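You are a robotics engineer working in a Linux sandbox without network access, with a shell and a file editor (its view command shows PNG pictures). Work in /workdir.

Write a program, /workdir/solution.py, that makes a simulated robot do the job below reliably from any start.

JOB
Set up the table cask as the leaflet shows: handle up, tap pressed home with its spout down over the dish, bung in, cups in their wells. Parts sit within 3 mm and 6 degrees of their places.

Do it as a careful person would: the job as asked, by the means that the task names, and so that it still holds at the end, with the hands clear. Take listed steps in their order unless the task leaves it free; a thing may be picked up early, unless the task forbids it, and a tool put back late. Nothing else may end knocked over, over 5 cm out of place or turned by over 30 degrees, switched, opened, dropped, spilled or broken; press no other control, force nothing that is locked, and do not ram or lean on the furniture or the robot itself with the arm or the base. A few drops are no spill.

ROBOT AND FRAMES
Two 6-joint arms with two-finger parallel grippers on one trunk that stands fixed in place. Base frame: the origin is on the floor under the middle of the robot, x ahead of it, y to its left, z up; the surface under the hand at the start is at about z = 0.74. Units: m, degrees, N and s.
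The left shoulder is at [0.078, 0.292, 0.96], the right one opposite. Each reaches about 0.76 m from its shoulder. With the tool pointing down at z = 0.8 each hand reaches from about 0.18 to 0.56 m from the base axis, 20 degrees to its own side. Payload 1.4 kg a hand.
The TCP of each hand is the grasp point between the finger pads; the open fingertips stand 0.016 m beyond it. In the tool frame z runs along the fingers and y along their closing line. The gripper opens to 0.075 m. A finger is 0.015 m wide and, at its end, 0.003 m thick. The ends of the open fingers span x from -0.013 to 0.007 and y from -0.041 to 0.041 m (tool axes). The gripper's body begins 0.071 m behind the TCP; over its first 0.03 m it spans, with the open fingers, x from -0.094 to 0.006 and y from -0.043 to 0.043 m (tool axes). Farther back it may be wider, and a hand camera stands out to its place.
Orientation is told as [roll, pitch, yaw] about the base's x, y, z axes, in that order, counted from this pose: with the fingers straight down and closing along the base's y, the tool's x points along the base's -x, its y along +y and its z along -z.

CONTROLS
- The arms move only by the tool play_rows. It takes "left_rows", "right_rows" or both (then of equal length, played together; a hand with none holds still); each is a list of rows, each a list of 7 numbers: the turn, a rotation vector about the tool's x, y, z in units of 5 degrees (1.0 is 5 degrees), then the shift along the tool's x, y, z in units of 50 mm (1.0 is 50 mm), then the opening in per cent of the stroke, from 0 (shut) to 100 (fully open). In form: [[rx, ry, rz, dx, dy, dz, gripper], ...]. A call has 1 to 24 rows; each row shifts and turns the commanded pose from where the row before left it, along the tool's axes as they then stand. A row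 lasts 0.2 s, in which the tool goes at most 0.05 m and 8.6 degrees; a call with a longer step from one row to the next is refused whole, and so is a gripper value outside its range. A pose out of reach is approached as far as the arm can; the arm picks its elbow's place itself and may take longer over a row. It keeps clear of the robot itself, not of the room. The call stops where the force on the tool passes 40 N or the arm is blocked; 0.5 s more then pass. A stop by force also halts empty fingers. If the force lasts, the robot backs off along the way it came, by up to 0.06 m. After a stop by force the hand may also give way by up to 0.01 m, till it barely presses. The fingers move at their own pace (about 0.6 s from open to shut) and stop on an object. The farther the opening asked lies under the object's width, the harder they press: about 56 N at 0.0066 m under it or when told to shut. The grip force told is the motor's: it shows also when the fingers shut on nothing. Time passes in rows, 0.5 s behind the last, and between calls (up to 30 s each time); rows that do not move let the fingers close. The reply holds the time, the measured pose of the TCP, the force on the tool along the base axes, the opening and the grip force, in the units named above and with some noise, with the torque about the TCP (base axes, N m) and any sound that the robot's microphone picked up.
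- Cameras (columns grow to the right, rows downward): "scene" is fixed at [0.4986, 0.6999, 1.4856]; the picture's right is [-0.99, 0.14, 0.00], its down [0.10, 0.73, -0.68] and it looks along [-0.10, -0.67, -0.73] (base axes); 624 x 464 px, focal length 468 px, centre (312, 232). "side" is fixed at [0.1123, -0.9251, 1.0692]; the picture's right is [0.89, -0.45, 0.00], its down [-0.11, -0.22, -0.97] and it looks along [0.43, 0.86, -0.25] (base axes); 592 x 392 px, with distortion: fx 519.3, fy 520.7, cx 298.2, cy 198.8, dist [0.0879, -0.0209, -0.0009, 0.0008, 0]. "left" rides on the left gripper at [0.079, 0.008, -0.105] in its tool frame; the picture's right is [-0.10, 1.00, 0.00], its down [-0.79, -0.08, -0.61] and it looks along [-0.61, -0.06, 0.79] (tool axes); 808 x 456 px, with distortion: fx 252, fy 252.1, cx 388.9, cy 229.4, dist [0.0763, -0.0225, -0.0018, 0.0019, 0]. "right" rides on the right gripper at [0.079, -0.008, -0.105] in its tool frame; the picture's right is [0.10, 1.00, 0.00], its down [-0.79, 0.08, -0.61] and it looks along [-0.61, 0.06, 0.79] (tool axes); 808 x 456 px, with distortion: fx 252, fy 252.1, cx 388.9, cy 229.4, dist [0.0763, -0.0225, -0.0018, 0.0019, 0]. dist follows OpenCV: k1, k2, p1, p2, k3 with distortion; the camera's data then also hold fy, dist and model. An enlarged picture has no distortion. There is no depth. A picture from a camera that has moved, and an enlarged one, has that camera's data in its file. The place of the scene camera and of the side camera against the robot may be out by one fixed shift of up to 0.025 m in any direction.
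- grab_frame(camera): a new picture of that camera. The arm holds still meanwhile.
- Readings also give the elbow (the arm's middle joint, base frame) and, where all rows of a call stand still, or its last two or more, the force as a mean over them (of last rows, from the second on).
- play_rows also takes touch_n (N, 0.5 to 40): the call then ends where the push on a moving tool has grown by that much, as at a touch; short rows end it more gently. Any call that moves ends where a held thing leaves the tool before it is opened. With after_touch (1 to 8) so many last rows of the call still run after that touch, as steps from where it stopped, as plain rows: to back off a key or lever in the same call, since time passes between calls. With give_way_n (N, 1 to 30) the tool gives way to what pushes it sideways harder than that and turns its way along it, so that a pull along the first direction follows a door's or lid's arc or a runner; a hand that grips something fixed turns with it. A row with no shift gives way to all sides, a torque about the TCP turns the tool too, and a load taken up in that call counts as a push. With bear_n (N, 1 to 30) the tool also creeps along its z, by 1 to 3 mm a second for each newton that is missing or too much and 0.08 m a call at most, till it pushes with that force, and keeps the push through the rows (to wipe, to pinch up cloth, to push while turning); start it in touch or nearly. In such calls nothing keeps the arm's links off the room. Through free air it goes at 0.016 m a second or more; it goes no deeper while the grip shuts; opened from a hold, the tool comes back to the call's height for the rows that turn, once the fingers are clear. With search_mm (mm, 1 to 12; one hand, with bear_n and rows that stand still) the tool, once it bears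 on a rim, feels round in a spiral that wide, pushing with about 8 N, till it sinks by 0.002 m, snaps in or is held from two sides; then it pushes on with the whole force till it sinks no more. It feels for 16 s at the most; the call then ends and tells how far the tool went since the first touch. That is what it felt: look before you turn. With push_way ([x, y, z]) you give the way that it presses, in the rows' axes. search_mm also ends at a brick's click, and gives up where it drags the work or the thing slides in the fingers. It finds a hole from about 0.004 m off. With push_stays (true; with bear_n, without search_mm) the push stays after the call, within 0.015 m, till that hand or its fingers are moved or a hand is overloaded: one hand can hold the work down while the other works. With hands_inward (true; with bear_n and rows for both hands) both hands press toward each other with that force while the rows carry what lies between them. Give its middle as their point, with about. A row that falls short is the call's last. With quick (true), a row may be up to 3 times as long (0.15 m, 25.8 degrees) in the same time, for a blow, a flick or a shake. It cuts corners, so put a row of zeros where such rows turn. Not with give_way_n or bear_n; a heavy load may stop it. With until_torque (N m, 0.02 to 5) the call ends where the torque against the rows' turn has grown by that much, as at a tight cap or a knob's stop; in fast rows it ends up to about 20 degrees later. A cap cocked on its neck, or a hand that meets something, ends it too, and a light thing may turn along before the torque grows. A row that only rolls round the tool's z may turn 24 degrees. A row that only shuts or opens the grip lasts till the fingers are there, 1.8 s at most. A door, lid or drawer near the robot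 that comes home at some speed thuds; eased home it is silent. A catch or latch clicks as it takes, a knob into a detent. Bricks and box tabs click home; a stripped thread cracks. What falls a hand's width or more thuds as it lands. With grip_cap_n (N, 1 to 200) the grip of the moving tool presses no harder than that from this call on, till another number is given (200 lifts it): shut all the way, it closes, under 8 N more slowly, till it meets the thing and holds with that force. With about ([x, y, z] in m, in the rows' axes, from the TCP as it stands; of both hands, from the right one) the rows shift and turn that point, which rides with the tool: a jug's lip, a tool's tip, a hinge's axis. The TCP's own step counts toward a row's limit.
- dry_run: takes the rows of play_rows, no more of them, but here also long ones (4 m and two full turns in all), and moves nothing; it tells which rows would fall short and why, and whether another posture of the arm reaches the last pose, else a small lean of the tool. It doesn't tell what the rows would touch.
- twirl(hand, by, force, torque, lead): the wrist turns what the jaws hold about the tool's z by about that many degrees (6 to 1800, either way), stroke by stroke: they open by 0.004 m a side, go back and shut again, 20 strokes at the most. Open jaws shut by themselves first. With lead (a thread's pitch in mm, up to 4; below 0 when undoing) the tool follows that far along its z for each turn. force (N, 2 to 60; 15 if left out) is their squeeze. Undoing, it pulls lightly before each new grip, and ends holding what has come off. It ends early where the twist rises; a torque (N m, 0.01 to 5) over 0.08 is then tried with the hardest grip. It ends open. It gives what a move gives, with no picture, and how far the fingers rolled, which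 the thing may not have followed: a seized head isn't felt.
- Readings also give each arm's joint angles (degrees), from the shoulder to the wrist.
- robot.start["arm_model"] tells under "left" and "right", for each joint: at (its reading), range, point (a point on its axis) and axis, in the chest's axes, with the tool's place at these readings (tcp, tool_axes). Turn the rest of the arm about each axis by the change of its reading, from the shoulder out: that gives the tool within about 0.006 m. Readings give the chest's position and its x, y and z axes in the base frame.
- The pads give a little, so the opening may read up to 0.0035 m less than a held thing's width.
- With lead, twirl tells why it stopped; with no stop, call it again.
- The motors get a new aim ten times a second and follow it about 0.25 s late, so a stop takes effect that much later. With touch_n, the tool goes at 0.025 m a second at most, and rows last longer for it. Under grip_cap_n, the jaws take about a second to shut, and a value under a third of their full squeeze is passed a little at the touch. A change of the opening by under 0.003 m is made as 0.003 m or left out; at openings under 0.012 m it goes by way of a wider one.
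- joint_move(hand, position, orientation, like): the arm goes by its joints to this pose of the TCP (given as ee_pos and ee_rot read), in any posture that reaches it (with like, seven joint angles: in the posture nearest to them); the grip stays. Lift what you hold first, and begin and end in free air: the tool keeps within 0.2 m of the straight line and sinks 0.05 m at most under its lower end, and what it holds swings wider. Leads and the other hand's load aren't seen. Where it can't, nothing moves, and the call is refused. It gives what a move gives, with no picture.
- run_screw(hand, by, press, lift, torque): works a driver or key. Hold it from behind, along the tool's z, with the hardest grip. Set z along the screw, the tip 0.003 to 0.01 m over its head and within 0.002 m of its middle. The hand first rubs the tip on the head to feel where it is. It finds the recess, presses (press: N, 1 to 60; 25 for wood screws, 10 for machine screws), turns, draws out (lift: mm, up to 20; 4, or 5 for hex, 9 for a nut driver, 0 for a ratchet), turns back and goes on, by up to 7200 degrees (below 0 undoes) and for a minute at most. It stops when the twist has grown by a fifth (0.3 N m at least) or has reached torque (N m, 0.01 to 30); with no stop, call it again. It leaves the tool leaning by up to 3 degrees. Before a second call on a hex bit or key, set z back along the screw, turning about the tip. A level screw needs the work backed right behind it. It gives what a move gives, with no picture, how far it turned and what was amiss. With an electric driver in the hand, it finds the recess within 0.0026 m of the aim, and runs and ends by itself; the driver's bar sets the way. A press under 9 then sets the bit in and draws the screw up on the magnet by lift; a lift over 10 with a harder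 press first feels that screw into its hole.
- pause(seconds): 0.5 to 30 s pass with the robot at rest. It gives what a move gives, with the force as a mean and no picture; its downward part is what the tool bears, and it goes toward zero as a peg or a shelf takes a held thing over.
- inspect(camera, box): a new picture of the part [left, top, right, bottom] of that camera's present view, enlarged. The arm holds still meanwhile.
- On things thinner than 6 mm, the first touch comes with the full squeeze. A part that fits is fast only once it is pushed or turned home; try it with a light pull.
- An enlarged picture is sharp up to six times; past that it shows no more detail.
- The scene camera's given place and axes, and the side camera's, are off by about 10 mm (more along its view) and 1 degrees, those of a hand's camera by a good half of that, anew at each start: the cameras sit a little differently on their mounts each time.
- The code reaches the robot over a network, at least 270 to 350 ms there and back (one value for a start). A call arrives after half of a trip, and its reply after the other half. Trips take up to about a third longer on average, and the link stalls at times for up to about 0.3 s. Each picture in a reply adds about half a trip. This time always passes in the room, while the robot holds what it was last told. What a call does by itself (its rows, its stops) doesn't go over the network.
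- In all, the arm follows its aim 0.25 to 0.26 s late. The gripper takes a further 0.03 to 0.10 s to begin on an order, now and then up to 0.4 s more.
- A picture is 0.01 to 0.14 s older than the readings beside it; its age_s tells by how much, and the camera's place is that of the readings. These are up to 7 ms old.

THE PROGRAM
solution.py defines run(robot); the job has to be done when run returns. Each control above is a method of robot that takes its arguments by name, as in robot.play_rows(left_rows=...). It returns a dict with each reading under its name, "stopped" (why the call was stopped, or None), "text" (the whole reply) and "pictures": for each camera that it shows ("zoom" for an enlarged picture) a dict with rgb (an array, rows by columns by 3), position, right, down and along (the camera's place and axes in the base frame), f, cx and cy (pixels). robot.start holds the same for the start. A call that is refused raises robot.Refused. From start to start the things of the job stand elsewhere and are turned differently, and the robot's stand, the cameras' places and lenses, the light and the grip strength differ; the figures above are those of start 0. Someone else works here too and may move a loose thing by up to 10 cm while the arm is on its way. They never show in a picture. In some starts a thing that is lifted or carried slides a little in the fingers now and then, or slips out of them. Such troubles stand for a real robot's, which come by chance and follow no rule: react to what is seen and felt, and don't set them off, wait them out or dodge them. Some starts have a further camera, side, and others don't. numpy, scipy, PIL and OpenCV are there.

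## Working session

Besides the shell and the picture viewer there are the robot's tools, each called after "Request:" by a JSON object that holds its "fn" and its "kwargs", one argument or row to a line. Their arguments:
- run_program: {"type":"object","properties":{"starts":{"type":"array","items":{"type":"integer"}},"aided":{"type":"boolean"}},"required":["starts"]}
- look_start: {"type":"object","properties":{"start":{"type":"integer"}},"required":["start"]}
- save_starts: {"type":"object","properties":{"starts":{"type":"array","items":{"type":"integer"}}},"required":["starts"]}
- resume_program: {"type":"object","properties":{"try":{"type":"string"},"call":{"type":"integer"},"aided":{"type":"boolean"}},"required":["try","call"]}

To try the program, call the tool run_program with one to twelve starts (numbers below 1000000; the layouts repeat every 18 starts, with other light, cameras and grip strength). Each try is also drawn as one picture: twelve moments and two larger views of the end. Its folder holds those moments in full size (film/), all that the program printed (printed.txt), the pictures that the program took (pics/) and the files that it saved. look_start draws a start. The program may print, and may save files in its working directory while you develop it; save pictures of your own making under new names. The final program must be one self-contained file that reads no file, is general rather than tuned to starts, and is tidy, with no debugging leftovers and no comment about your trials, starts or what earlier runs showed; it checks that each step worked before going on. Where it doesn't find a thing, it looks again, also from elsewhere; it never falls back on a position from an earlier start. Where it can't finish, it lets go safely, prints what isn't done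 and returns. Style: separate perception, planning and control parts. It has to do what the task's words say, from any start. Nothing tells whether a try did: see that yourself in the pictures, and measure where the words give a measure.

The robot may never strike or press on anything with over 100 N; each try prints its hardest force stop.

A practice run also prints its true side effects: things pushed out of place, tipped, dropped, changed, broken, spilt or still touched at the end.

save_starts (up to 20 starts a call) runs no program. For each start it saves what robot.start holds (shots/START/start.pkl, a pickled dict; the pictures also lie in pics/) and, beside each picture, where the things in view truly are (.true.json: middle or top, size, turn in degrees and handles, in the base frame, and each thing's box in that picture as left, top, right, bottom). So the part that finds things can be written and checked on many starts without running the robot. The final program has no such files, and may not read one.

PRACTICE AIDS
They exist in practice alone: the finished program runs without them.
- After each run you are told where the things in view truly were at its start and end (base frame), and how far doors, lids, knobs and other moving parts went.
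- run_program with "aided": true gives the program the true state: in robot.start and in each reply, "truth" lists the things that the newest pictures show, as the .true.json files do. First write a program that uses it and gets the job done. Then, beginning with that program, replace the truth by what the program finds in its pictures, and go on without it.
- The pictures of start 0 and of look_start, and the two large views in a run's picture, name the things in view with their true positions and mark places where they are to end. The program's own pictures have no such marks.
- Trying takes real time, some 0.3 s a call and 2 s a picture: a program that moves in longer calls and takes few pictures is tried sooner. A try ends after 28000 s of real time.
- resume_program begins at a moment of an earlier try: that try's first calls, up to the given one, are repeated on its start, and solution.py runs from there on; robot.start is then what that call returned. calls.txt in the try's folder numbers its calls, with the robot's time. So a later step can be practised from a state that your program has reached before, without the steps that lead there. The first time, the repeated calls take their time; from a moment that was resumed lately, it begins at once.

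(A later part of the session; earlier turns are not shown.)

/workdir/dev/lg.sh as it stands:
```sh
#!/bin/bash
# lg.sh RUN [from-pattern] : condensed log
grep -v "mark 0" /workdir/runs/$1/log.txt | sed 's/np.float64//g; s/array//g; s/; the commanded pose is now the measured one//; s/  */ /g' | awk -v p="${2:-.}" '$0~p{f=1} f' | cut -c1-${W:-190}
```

View /workdir/pics/m.png

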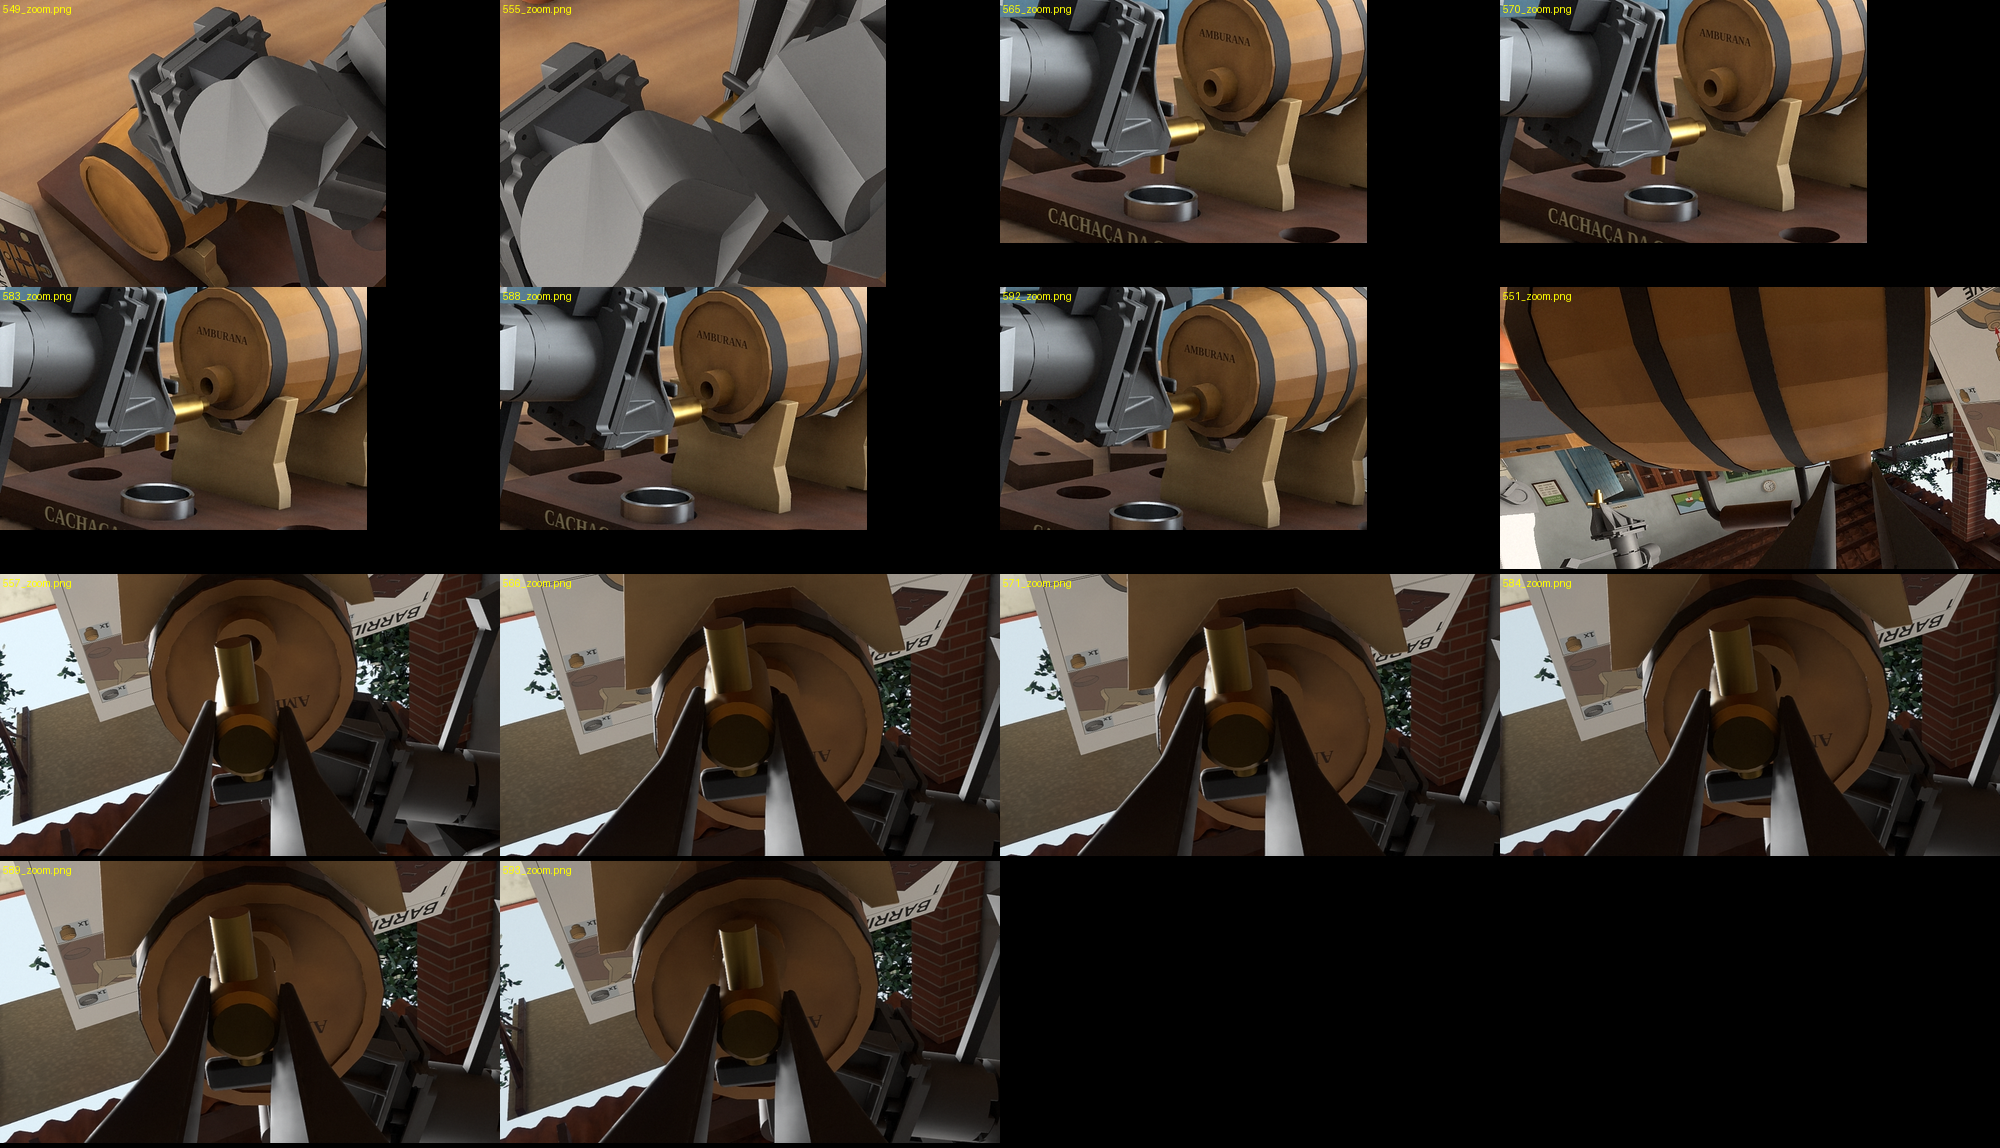

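```bash
cd /workdir; W=150 dev/lg.sh 034_start61 "FILL tap" | awk '$1<520' | grep -v "identify\|pushed"; echo; W=150 dev/lg.sh 034_start62 "FILL tap" | awk '$1<680' | grep -v "identify.*None\|pushed"; echo; W=150 dev/lg.sh 034_start64 "FILL tap" | awk '$1<810' | grep -v "identify.*None"
```

```text
 362 782 FILL tap [0.474 0.138 0.844]
 362 782 plan ('left', '', (21.3), 49, ([ 9., 1., 34.]), ([-0.8, -0.1, -0.6])) 4s
 378 836 STOPPED play_rows row 2 (left hand): the held thing left the tool
 379 837 TROUBLE stopped in row 2 (left hand): the held thing left the tool @ ['grasp', 'jaws', 'play']
 382 843 FILL tap [0.474 0.138 0.844]
 382 843 plan ('left', '', (21.2), 49, ([ 9., 1., 34.]), ([-0.8, -0.1, -0.6])) 4s
 385 851 TRUTH brass tap [0.326 0.241 0.749] off [ -4. -34. -3.]
 387 851 track tap main 0 ['scene', 'side', 'left'] [0. 0. 0. 0. 0. 0.]
 390 851 track tap main 0 ['scene', 'side', 'left'] [0. 0. 0. 0. 0. 0.]
 390 851 missed? soft None want 49.0 opening 65.4 [ 2.2 -0.9 -50. 0.3 0.6 -0. ]
 390 851 TROUBLE the tap is not where it was @ ['pick', 'grasp', 'see']
 399 851 TRUTH brass tap [0.326 0.241 0.749] off [3. 5. 2.]
 400 851 FILL tap [0.474 0.138 0.844]
 400 851 plan ('right', 'A', (27.0), 4, ([16., 27., 28.]), ([-0.7, -0.7, 0. ])) 26s
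 420 924 picked 4.8 4.2 [3.1 0.1 1.5 0.1 0.4 0.1]
 420 924 plan ('right', 'A', (22.5), 6, ([12., 28., 28.]), ([-0.7, -0.7, 0. ])) 2s
 425 936 put down tap air [ 5.4 -7.2 -0.1 -0.3 -0.1 0.5]
 425 936 plan ('left', '', (16.9), 18, ([ 2., 6., 41.]), ([-0.2, -0.6, -0.8])) 2s
 447 997 picked None 16.8 [-0.2 -0.1 0.2 0.6 0.1 0.7]
 447 997 plan ('left', '', (6.8), 19, ([ 1., 6., 41.]), ([-0.2, -0.6, -0.8])) 2s
 468 1055 track cask main 0.97 ['scene', 'side', 'right'] [ 0.7 -1. 6.9 -1.1 -0.7 0.1]
 485 1114 line_up J1 8 rocks 0.32 seen 0.21
 486 1119 helper right most 58 [ 0.5 0.5 -0.7] pusher 71
 511 1171 SOUND heard: snap
 514 1171 tap True at 25 N drift 2

 374 865 FILL tap [ 0.434 -0.045 0.843]
 374 865 plan ('left', 'TA', (42.3), 18, ([ 9., 2., 11.]), ([-1. , -0.2, -0. ])) 18s
 384 909 TRUTH brass tap [0.419 0.462 0.749] off [-3. -5. 1.]
 394 927 picked 17.6 16.6 [-0.7 0.1 0.2 0.9 -1.2 -0.1]
 394 927 plan ('left', 'TA', (36.2), 19, ([ 9., 2., 10.]), ([-1. , -0.2, -0. ])) 2s
 405 952 put down tap table [-0.8 0.8 -0.3 -0.2 0.5 -0.3]
 405 952 plan ('left', 'TA', (36.9), 4, ([19., 21., 28.]), ([-1. , -0.2, -0. ])) 16s
 421 992 picked 4.7 4.0 [-1.7 0.2 0.1 0. -0.6 -0.3]
 421 992 plan ('left', 'TA', (34.0), 6, ([19., 22., 28.]), ([-1. , -0.1, -0. ])) 2s
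 433 1012 put down tap table [-0.2 0.3 -0.3 0. 0.7 -0.4]
 433 1012 plan ('right', 'A', (29.2), 18, ([7., 1., 4.]), ([-0.8, -0.1, 0.6])) 4s
 454 1075 picked 17.3 16.6 [-3.2 0.1 0. 0.2 -0.5 -0.7]
 454 1075 plan ('right', 'A', (20.9), 19, ([9., 2., 6.]), ([-0.8, -0.1, 0.6])) 2s
 458 1086 put down tap air [-1.7 10.8 1.4 0.3 -0.1 -1.1]
 458 1086 plan ('left', '', (12.8), 18, ([-0., -2., 42.]), ([ 0. , -0.3, -1. ])) 1s
 479 1143 track tap main 0.84 ['scene', 'left'] [ 0.8 -5.6 0.3 -0.2 0.1 3.3]
 479 1143 picked None 16.6 [-2.3 0. 0.5 -0.5 -0.1 2.1]
 479 1143 plan ('left', '', (9.1), 19, ([-0., 0., 41.]), ([-0. , -0.3, -1. ])) 1s
 499 1204 STOPPED play_rows row 12 (left hand): the held thing left the tool
 499 1204 SOUND heard: thud
 500 1206 TROUBLE stopped in row 12 (left hand): the held thing left the tool @ ['go', 'follow', 'play']
 519 1214 identify scene tap [0.433 0.364] -> ('tap', ([0.432, 0.36 , 0.757]), -100, ([-0. , -0.9, 0.4]))
 519 1214 FILL tap [ 0.434 -0.047 0.844]
 519 1214 plan None 54s
 519 1214 TROUBLE no way to bring the tap @ ['attempt', 'fill', 'bring']
 519 1214 FILL tap [ 0.434 -0.047 0.844]
 519 1214 plan None 43s
 519 1214 TROUBLE no way to bring the tap @ ['attempt', 'fill', 'bring']
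 519 1214 FILL tap [ 0.434 -0.047 0.844]
 519 1214 plan ('left', 'ATT', (64.5), 18, ([ 0., -6., 32.]), ([-0., 1., -0.])) 33s
 541 1317 picked 17.6 16.9 [-1.5 -0.5 0.4 -2.7 0.9 -0.5]
 541 1317 plan ('left', 'ATT', (59.1), 19, ([ 0., -6., 33.]), ([-0., 1., -0.])) 3s
 545 1329 put down tap air [ 2.7 -0.5 0.4 -0. -0.9 -0.5]
 545 1329 plan ('right', 'TT', (51.1), 4, ([-14., 28., 28.]), ([ 0.6, -0.8, -0. ])) 3s
 566 1382 track tap main 0.85 ['scene', 'side', 'right'] [ 4.3 0.2 -0.3 -0.9 -0.9 0.7]
 566 1382 picked None 4.0 [ 1.2 -0.1 0.7 0.3 -1.5 0.1]
 566 1382 plan ('right', 'TT', (48.7), 6, ([-13., 28., 28.]), ([ 0.6, -0.8, -0. ])) 3s
 576 1406 put down tap table [-1.1 -2.4 -1.4 -0.2 -0.3 -0.8]
 576 1406 plan ('left', 'T', (42.7), 4, ([-18., 22., 28.]), ([ 1. , -0.3, -0. ])) 2s
 594 1452 picked 4.7 4.0 [1.5 0. 2.3 0.5 0.8 0.5]
 594 1452 plan ('left', 'T', (38.4), 6, ([-17., 20., 28.]), ([ 0.9, -0.3, 0. ])) 1s
 605 1471 put down tap table [-0.3 0.2 -0.6 -0.1 -0.1 -0.9]
 605 1471 plan ('left', '', (32.2), 48, ([-10., 1., 31.]), ([ 0.9, -0.2, -0.3])) 2s
 621 1499 picked 47.9 47.2 [ 0.2 -1.1 -0.3 -2.3 -0.1 -2.8]
 621 1499 plan ('left', '', (19.9), 49, ([-10., 2., 32.]), ([ 0.9, -0.2, -0.3])) 1s
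 651 1583 line_up J5 3 rocks 0.12 seen 0.57
 652 1588 helper right most 24 [-0. 0.8 -0.6] pusher 28
 656 1593 track tap main 0.9 ['scene', 'left', 'right'] [ 2.7 -1.1 -0.9 -1.5 2.1 -9.6]
 671 1627 SOUND heard: snap
 675 1627 tap True at 19 N drift 9

 426 999 FILL tap [0.503 0.164 0.844]
 426 999 plan ('left', '', (26.8), 49, ([ 9., 1., 34.]), ([-0.8, -0.1, -0.6])) 14s
 444 1054 track tap main 0.91 ['scene', 'left'] [ 1.8 4.8 -2.3 -1.7 -0.9 5.2]
 444 1054 picked 47.6 45.9 [ 4. 1.9 -4.9 6.4 1. 2.7]
 444 1054 plan ('left', 'T', (31.4), 48, ([15., 0., 34.]), ([-0.8, -0. , -0.6])) 16s
 445 1072 STOPPED play_rows row 13 (left hand): the held thing left the tool
 446 1073 TROUBLE stopped in row 13 (left hand): the held thing left the tool @ ['go', 'follow', 'play']
 453 1075 identify scene tap [0.338 0.495] -> ('tap', ([0.336, 0.497, 0.749]), -138, ([1. , 0.2, 0. ]))
 453 1075 FILL tap [0.503 0.164 0.844]
 453 1075 plan ('left', '', (25.1), 49, ([ 9., 1., 34.]), ([-0.8, -0.1, -0.6])) 6s
 470 1126 track tap main 0.92 ['scene', 'left'] [ 0.5 4.5 -1.1 1.9 0.3 4.2]
 470 1126 picked 47.6 46.2 [ 2. 0.8 -3.1 3.2 1.5 4.3]
 470 1126 plan ('left', 'T', (33.1), 48, ([13., 1., 35.]), ([-0.8, -0.1, -0.6])) 12s
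 480 1162 put down tap table [-0.4 3.5 -1.6 -0.2 0.4 0.6]
 480 1162 plan ('left', '', (26.5), 49, ([ 9., 1., 34.]), ([-0.8, -0.1, -0.6])) 2s
 492 1184 picked 47.9 47.3 [ 1.4 -0.8 -0.6 -0.7 -0.7 -0.2]
 492 1184 plan ('left', '', (11.9), 49, ([10., 2., 34.]), ([-0.8, -0.2, -0.6])) 2s
 520 1252 track tap main 0.89 ['scene', 'left'] [-3.5 -0.8 -0.7 -1. -1.3 8.9]
 520 1252 TROUBLE the tap has slid in the fingers @ ['run', 'enter', 'check_grip']
 528 1267 FILL tap [0.503 0.164 0.844]
 528 1267 plan ('left', 'T', (34.5), 48, ([14., -0., 34.]), ([-0.8, -0. , -0.6])) 17s
 542 1315 put down tap table [-0.5 -0.7 -2.5 0.4 0.6 1.2]
 542 1315 plan ('left', '', (27.7), 49, ([ 9., 1., 34.]), ([-0.8, -0.1, -0.6])) 2s
 556 1340 picked 48.3 47.6 [ 0.8 -1. -0.6 -0.6 0. 0.5]
 556 1340 plan ('left', '', (11.8), 50, ([10., 2., 34.]), ([-0.8, -0.2, -0.6])) 2s
 573 1374 track cask main 0.94 ['scene', 'side', 'right'] [ 3.4 -0.7 3.4 -1.1 -2.9 -0.1]
 582 1400 line_up J1 2 rocks 0.20 seen 0.92
 586 1413 line_up J1 2 rocks 0.49 seen 0.56
 587 1417 helper right most 60 [ 0.5 0.5 -0.7] pusher 31
 590 1422 track tap main 0.94 ['scene', 'left'] [-2.6 -0.1 -0.3 0.1 -4.5 9.8]
 590 1422 pushed [-0.5 -0. 2.1 0.4 -4.7 10. ] cask [ 4.4 -1.1 7.3 -1.1 -3.1 0. ] sad [-7.5, -1.4]
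 593 1429 pushed [-0.6 -0. 1.7 -2.9 -1.2 6.1] cask [ 3.9 -0.6 6.8 -0.6 -2.4 0.1] sad [-7.5, -1.4]
 593 1429 TROUBLE out of reach @ ['run', 'push_home', 'angles_for']
 601 1444 FILL saddle [0.494 0.124 0.764]
 606 1450 track saddle main 0.95 ['scene', 'side', 'right'] [ 0.4 0.5 1. -6.9 0.1 0.3]
 619 1496 put down tap table [-0.8 -1.2 0.3 -0.3 0.4 0.5]
 619 1496 plan ('left', '', (4.8), 16, ([ 1., 84., 86.]), ([-0.5, -0.8, -0.3])) 1s
 632 1520 picked None 15.6 [ 1.2 -0.2 -0.9 -0.3 0. 0.1]
 632 1520 plan ('left', '', (1.9), 18, ([ 2., 85., 88.]), ([-0.5, -0.8, -0.3])) 1s
 644 1559 line_up J2 6 rocks 0.22 seen 1.28
 647 1566 line_up J2 1 rocks 0.43 seen 0.22
 652 1576 pushed [0.2 0.1 0.1 0.1 0.1 0.2] 
 661 1582 => 0.8 mm 0.5 deg [ 0.2 -0.3 0.6 0.1 -0.3 179.5]
 661 1582 FILL tap [0.502 0.163 0.844]
 661 1582 plan ('left', 'AA', (37.2), 4, ([17., 26., 28.]), ([-0.8, -0.6, -0. ])) 17s
 679 1643 picked 4.8 4.1 [-0.4 -0.1 0.9 0. -0.6 0.1]
 679 1643 plan ('left', 'AA', (34.9), 6, ([16., 25., 28.]), ([-0.8, -0.6, 0. ])) 2s
 683 1657 put down tap air [ 2.4 -2.5 1.2 -0.2 -0.2 0.5]
 683 1657 plan ('right', 'A', (26.8), 18, ([3., 3., 5.]), ([-0.3, -0.3, 0.9])) 3s
 703 1701 picked None 16.7 [ 0.1 0.1 -1.4 0.3 -0.9 0.6]
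 703 1701 plan ('right', 'A', (20.3), 19, ([4., 4., 3.]), ([-0.3, -0.3, 0.9])) 2s
 707 1713 put down tap air [ 0.7 -0.4 -2.2 0.4 -0.1 0.5]
 707 1713 plan ('left', '', (12.2), 18, ([ 2., 6., 41.]), ([-0.2, -0.6, -0.8])) 2s
 727 1764 picked None 16.7 [-1.1 -0.5 -0.9 -0.2 -0.2 0.9]
 727 1764 plan ('left', '', (7.9), 19, ([ 1., 6., 42.]), ([-0.2, -0.6, -0.8])) 2s
 762 1870 line_up J1 10 rocks 1.68 seen 1.46
 765 1878 line_up J1 1 rocks 0.17 seen 0.96
 773 1910 line_up J1 6 rocks 0.44 seen 1.78
 778 1928 line_up J1 3 rocks 0.07 seen 0.35
 779 1931 helper right most 58 [ 0.5 0.5 -0.7] pusher 64
 782 1937 pushed [ 0.1 0.3 1.3 0.6 -0.2 -0.2] cask [ 1.9 -1.3 8.1 -1.2 -1.5 0.6] sad [-6.6, -0.1]
 785 1944 pushed [ 0.2 0.2 1.3 -0.2 -0.1 -0. ] cask [ 1.9 -1.3 7.6 -1.2 -1.5 0.5] sad [-6.5, -0.1]
 788 1950 pushed [ 0.2 0.1 1.3 -0.1 0. 0.2] cask [ 1.7 -1.2 6.9 -1.1 -1.4 0.5] sad [-6.3, -0.1]
 791 1958 pushed [ 0.1 -0.5 1.3 -0.2 -0. -0. ] cask [ 1.7 -1.1 5.8 -0.9 -1.4 0.5] sad [-4.7, -0.1]
 794 1965 pushed [ 0.2 -0.3 1.2 -0.1 0.1 0.5] cask [ 1.9 -0.9 4.2 -0.6 -1.5 0.4] sad [-3.1, -0.1]
 797 1972 pushed [ 0.2 -0. 1.2 -0.2 0.2 0.3] cask [ 2.3 -0.2 3. -0.2 -1.8 0.3] sad [-1.8, -0.1]
 800 1979 pushed [ 0.1 -0.1 1.3 -0.5 0.4 0.3] cask [ 3. 0.1 2. 0.1 -2. 0.2] sad [-0.4, -0.1]
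 801 1986 SOUND heard: snap
 803 1986 pushed [ 0.1 -0. 0. -0. -0.3 -0.2] cask [ 3. 0.4 1.8 0.3 -2. 0.2] sad [-0.4, -0.1]
 803 1986 tap True at 28 N drift 2
```

```bash
cd /workdir; ls; wc src/*
```

```text
build.py
dev
mont.py
pics
runs
shots
solution.py
src
src_029
src_033
start0
   124    481   3758 src/00_head.py
   147    845   6861 src/05_mesh.py
   142   1008   6717 src/10_shapes.py
   122    906   5849 src/20_robot.py
   260   1517  12411 src/30_edges.py
   414   2170  18389 src/40_world.py
   177   1053   9347 src/45_eyes.py
   278   1680  14951 src/50_finder.py
   172    951   7939 src/60_space.py
   241   1830  12443 src/62_grasps.py
    70    409   2976 src/63_seats.py
   301   1868  16492 src/64_plan.py
    92    568   4696 src/66_tow.py
   306   1697  14143 src/70_arm.py
   325   1377  13532 src/74_hands.py
   277   1132  11953 src/80_job.py
  3448  19492 162457 total
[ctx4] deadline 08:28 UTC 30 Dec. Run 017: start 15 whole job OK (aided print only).
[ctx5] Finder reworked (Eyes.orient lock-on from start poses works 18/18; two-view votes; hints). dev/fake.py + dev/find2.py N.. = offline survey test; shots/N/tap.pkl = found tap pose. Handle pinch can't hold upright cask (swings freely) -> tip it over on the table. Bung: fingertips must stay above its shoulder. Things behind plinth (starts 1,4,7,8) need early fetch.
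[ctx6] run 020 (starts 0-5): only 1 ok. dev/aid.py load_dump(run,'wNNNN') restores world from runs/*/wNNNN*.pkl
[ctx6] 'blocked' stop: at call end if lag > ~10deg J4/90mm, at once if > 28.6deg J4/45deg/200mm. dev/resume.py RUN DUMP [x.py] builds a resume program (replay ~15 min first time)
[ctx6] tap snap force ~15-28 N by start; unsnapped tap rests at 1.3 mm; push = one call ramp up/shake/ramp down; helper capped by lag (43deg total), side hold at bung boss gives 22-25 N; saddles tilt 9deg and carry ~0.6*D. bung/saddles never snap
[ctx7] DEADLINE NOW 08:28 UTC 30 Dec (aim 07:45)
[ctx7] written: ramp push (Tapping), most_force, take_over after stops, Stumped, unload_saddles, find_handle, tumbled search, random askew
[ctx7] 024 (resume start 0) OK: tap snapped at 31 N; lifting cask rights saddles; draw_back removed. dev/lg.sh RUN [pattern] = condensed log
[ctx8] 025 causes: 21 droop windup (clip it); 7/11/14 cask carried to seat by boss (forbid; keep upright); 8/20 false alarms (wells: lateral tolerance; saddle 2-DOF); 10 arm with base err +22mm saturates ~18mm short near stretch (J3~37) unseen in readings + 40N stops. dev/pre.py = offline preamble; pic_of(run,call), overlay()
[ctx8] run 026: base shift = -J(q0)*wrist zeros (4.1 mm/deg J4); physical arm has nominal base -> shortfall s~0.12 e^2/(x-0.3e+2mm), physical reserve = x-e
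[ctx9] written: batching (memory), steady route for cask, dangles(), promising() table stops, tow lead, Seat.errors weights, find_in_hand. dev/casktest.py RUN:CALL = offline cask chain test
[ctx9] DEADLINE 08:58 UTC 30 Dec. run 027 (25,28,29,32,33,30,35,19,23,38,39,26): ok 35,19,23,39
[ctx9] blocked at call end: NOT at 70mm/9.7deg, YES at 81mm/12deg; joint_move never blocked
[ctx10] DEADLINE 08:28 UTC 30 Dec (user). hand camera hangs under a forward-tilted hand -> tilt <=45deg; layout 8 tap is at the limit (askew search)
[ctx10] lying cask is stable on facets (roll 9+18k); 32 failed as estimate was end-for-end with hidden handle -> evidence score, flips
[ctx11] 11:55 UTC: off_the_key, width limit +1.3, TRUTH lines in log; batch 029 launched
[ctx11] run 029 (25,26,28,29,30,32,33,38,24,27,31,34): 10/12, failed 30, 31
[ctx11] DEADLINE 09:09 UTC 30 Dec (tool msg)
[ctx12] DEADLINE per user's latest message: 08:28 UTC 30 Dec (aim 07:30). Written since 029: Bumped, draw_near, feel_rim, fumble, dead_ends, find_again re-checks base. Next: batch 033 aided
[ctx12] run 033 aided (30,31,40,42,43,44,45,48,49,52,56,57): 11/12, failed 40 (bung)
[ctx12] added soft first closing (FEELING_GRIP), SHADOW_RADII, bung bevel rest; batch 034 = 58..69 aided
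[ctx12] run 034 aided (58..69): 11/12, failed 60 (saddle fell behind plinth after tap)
```

```bash
cd /workdir; cat src/80_job.py
```

```text
# ======================================================================================
# The job
# ======================================================================================

LOOKOUTS = [(0.5, 0.25), (0.5, -0.25), (0.62, 0.45), (0.62, -0.45), (0.3, 0.3), (0.3, -0.3), (0.68, 0.1),
            (0.68, -0.1), (0.35, 0.05), (0.45, 0.55), (0.45, -0.55)]
TRIES = 14


class Job:
    def __init__(self, robot):
        self.robot = robot
        self.world = World(robot.start)
        self.eyes = Eyes(robot, self.world)
        self.finder = Finder(self.world, self.eyes)
        self.planner = Planner(self.world)
        self.towing = Towing(self.world, self.planner)
        self.hands = Hands(robot, self.world, self.eyes, self.planner)
        self.seats = []
        self.homes = {}
        self.setbacks = 0

    def missing(self):
        return [thing for thing in self.world.things if not thing.known]

    def look_out(self, x, y):
        """Points the nearer free hand at a spot of the table. Gives its camera, or None."""
        point = np.array([x, y, TABLE_Z])
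        for limb in sorted(self.world.limbs, key=lambda limb: norm(limb.root[:3, 3] - point)):
            q = None if limb.held else self.planner.viewpoint(limb, point)
            if q is not None:
                self.hands.arms[limb].jaws(STROKE)
                self.hands.travel(limb, q)
                return self.world.hand_cameras[limb]
        return None

    def search(self, spots=()):
        """Looks for all that is missing: from where the cameras are, then from over spots of the table."""
        sought = self.missing()
        self.finder.hints = list(spots)
        self.finder.scan(self.world.cameras)
        lookouts = iter(LOOKOUTS)
        for count in range(len(LOOKOUTS)):
            if not self.missing():
                break
            spot = self.finder.hints.pop(0) if self.finder.hints and count % 3 != 2 else next(lookouts)
            camera = self.look_out(*spot)
            if camera:
                self.finder.scan([camera])
                self.hands.park(camera.limb)
            if count == 1 and self.missing():
                self.finder.scan(self.world.fixed_cameras)
        for base in map(self.world.one, (PLINTH, RACK)):
            if base.known:
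                self.homes.setdefault(base, base.T)
        cask = self.world.one(CASK)
        if cask in sought and cask.known:
            self.look_out(*cask.middle[:2])
            self.eyes.find_handle(cask)

    def survey(self):
        for limb, arm in self.hands.arms.items():
            self.eyes.find_mount(limb)
            arm.take_over()
        self.search()

    def find_in_seat(self, thing):
        """Tries whether a lost thing is in, or half in, the hole that it was last near."""
        racked = [Seat(SADDLE, self.world.one(RACK), place) for place in RACK_SEATS]
        seats = [seat for seat in self.seats + racked
                 if seat.kind is thing.kind and seat.depth and self.filler(seat) in (None, thing)]
        seat = min(seats, key=lambda seat: seat.errors(thing)[0], default=None)
        if seat is None or seat.errors(thing)[0] > 45 * MM:
            return False
        thing.mount(seat.base, seat.place, 1, 1)
        self.look_out(*thing.middle[:2])
        places = seat.place @ shift(np.outer([0, 0.5, 1], seat.depth * Z))
        if not self.eyes.try_places(thing, places, thing.own_cov(np.eye(4), 1.5, 5), 25 * MM):
            return False
        seat.lodge(thing)
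        return True

    def astray(self, thing):
        return thing in self.eyes.look(thing)

    def about(self, spot, distance):
        """The things that stand on the table near a spot and may have been pushed."""
        return [thing for thing in self.world.known() if not thing.base and thing.kind is not LEAFLET
                and norm(thing.middle[:2] - spot) < distance + thing.kind.radius]

    def forget(self, thing):
        thing.set_on(None)
        thing.tumbled = thing.kind.mass > 0
        for lost in [thing, *self.world.riders(thing)]:
            lost.known = False

    def find_again(self, thing):
        """Searches for a lost thing; one that is still in the jaws is first set down with care."""
        limb = thing.limb
        if limb and self.hands.arms[limb].holds():
            if self.eyes.find_in_hand(thing):
                return
            move = self.planner.move_aside(thing)
            if move:
                self.hands.put_down(thing, move, by_sight=False)
        spot = thing.middle[:2]
        if isinstance(thing.base, Thing) and self.look_out(*spot):
            if self.astray(thing.base):
                self.find_again(thing.base)
            if thing.known and not self.astray(thing):
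                return
        if self.find_in_seat(thing):
            return
        self.forget(thing)
        for other in filter(self.astray, self.about(spot, 0.1)):
            self.forget(other)
        self.search([spot])
        for seat in self.seats:
            if seat.holds(thing, 3):
                thing.set_on(seat.base)

    def recover(self, trouble):
        """Gets both hands into free air, and what is known back in step with the room."""
        strayed = [trouble.thing] if isinstance(trouble, Strayed) else []
        for limb, arm in self.hands.arms.items():
            if arm.exit is not None:
                arm.relax()
                if not limb.held:
                    arm.jaws(limb.opening + 2 * JAW_ROOM)
                arm.withdraw(LIFT)
            if limb.held and limb.held not in strayed:
                arm.rest(1)
                if not arm.holds() or self.astray(limb.held):
                    strayed.append(limb.held)
            if isinstance(trouble, Bumped):
                strayed += filter(self.astray, self.about(limb.T[:2, 3], 0.2))
        for thing in dict.fromkeys(strayed):
            self.find_again(thing)

    def attempt(self, step, *arguments):
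        """Runs a step and tells whether it went through; if not, makes ready for another try."""
        trouble = None
        for _ in range(4):
            try:
                self.recover(trouble) if trouble else step(*arguments)
                return trouble is None
            except (Trouble, self.robot.Refused) as error:
                trouble = error
                self.setbacks += 4 if isinstance(error, Stumped) else 1
        return False

    def filler(self, seat):
        return next((thing for thing in self.world.all(seat.kind) if seat.holds(thing)), None)

    def make_room(self, base):
        """Slides the plinth or the rack a little if its work is out of easy reach."""
        tasks = (self.towing.rack_tasks() if base.kind is RACK else
                 self.towing.plinth_tasks(self.seats, [seat for seat in self.seats if not self.filler(seat)]))
        tow = self.towing.plan(base, self.homes[base], tasks)
        if tow:
            self.empty_hands()
            self.hands.tow(base, *tow)

    def empty_hands(self, but=None):
        for limb in self.world.limbs:
            if limb.held and limb.held is not but:
                move = self.planner.move_aside(limb.held)
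                if move is None:
                    raise Stumped(f'no room for the {limb.held.kind.name}')
                self.hands.put_down(limb.held, move)

    def fetch(self, thing):
        """Moves a thing to a handier part of the table."""
        if not thing.limb:
            move = self.planner.move_aside(thing)
            if move is None:
                return
            self.hands.pick(thing, move)
        self.empty_hands()

    def clear_the_way(self):
        """Fetches what the assembled parts would put out of reach."""
        for _ in range(5):
            things = self.planner.shut_in(self.seats)
            if not things:
                break
            self.attempt(self.fetch, things[0]) or self.attempt(self.empty_hands)

    def choose(self, seat):
        """The thing for a seat: one in a hand or half in the seat, else the handiest spare one."""
        spare = [thing for thing in self.world.all(seat.kind)
                 if thing.known and not any(other.holds(thing, 4) for other in self.seats if other is not seat)]
        return min(spare, default=None, key=lambda thing: (
            not thing.limb, not seat.holds(thing, 8), thing.dead_ends,
            thing.T[0, 3] if seat.kind is SADDLE else norm(thing.middle - seat.T[:3, 3])))

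    def bring(self, thing, seat):
        self.empty_hands(but=thing)
        move = None
        for _ in range(10):
            move = self.planner.next_move(thing, seat, move)
            if move is None:
                thing.dead_ends += 1
                self.make_room(thing.base if thing.base is self.world.one(RACK) else self.world.one(PLINTH))
                raise Stumped(f'no way to bring the {thing.kind.name}')
            if thing.limb is not move.limb:
                self.hands.pick(thing, move)
            elif move.via:
                self.hands.put_down(thing, move)
            else:
                return (Tapping if seat.kind is TAP else Seating)(self.hands, thing, seat, move).run()

    def fill(self, seat):
        """One try at a seat. A saddle that has given way under the cask rights itself when that is lifted."""
        thing, cask = self.choose(seat), self.world.one(CASK)
        if thing is None:
            self.search()
            self.setbacks += 3 * (self.choose(seat) is None)
            raise Stumped(f'no {seat.kind.name} in sight')
        if seat.holds(thing, 4) and self.look_out(*thing.middle[:2]):
            thing.loosen(1, 2)
            self.hands.see(thing)
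            if seat.holds(thing):
                return
        cradle = next(other for other in self.seats if other.kind is CASK)
        if seat in cradle.needs and (cask.limb or cradle.holds(cask, 15)):
            return self.bring(cask, cradle) if seat.holds(thing, 2.5) else self.fetch(cask)
        self.bring(thing, seat)

    def review(self):
        """Measures every seated thing once more, with both hands looking down on the plinth."""
        x, y = self.world.one(PLINTH).middle[:2]
        for limb in self.world.limbs:
            self.hands.park(limb)
        self.look_out(x, y)
        for thing in self.world.riders(self.world.one(PLINTH)):
            self.hands.see(thing)

    def assemble(self):
        tries = dict.fromkeys(self.seats, 0)
        for _ in range(3):
            while True:
                seat = next((seat for seat in self.seats if not self.filler(seat) and tries[seat] < TRIES
                             and all(map(self.filler, seat.needs))), None)
                if seat is None:
                    break
                self.setbacks = 0
                self.attempt(self.fill, seat)
                tries[seat] += max(self.setbacks, 1)
            self.attempt(self.empty_hands)
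            if self.attempt(self.review) and all(self.filler(seat) or tries[seat] >= TRIES for seat in self.seats):
                break

    def run(self):
        self.attempt(self.survey) or self.attempt(self.search)
        plinth, rack = self.world.one(PLINTH), self.world.one(RACK)
        if not plinth.known:
            return print('Not done: the plinth is nowhere to be seen.')
        self.seats = leaflet_steps(self.world)
        for base in (plinth, rack):
            if base.known:
                self.attempt(self.make_room, base) or self.attempt(self.make_room, base)
        self.finish()

    def finish(self):
        self.clear_the_way()
        self.assemble()
        for limb in self.world.limbs:
            self.attempt(self.hands.park, limb) or self.attempt(self.hands.park, limb)
        undone = [seat.kind.name for seat in self.seats if not self.filler(seat)]
        print('Not in place: ' + ', '.join(undone) if undone else 'The cask is set up.')


def run(robot):
    Job(robot).run()
```

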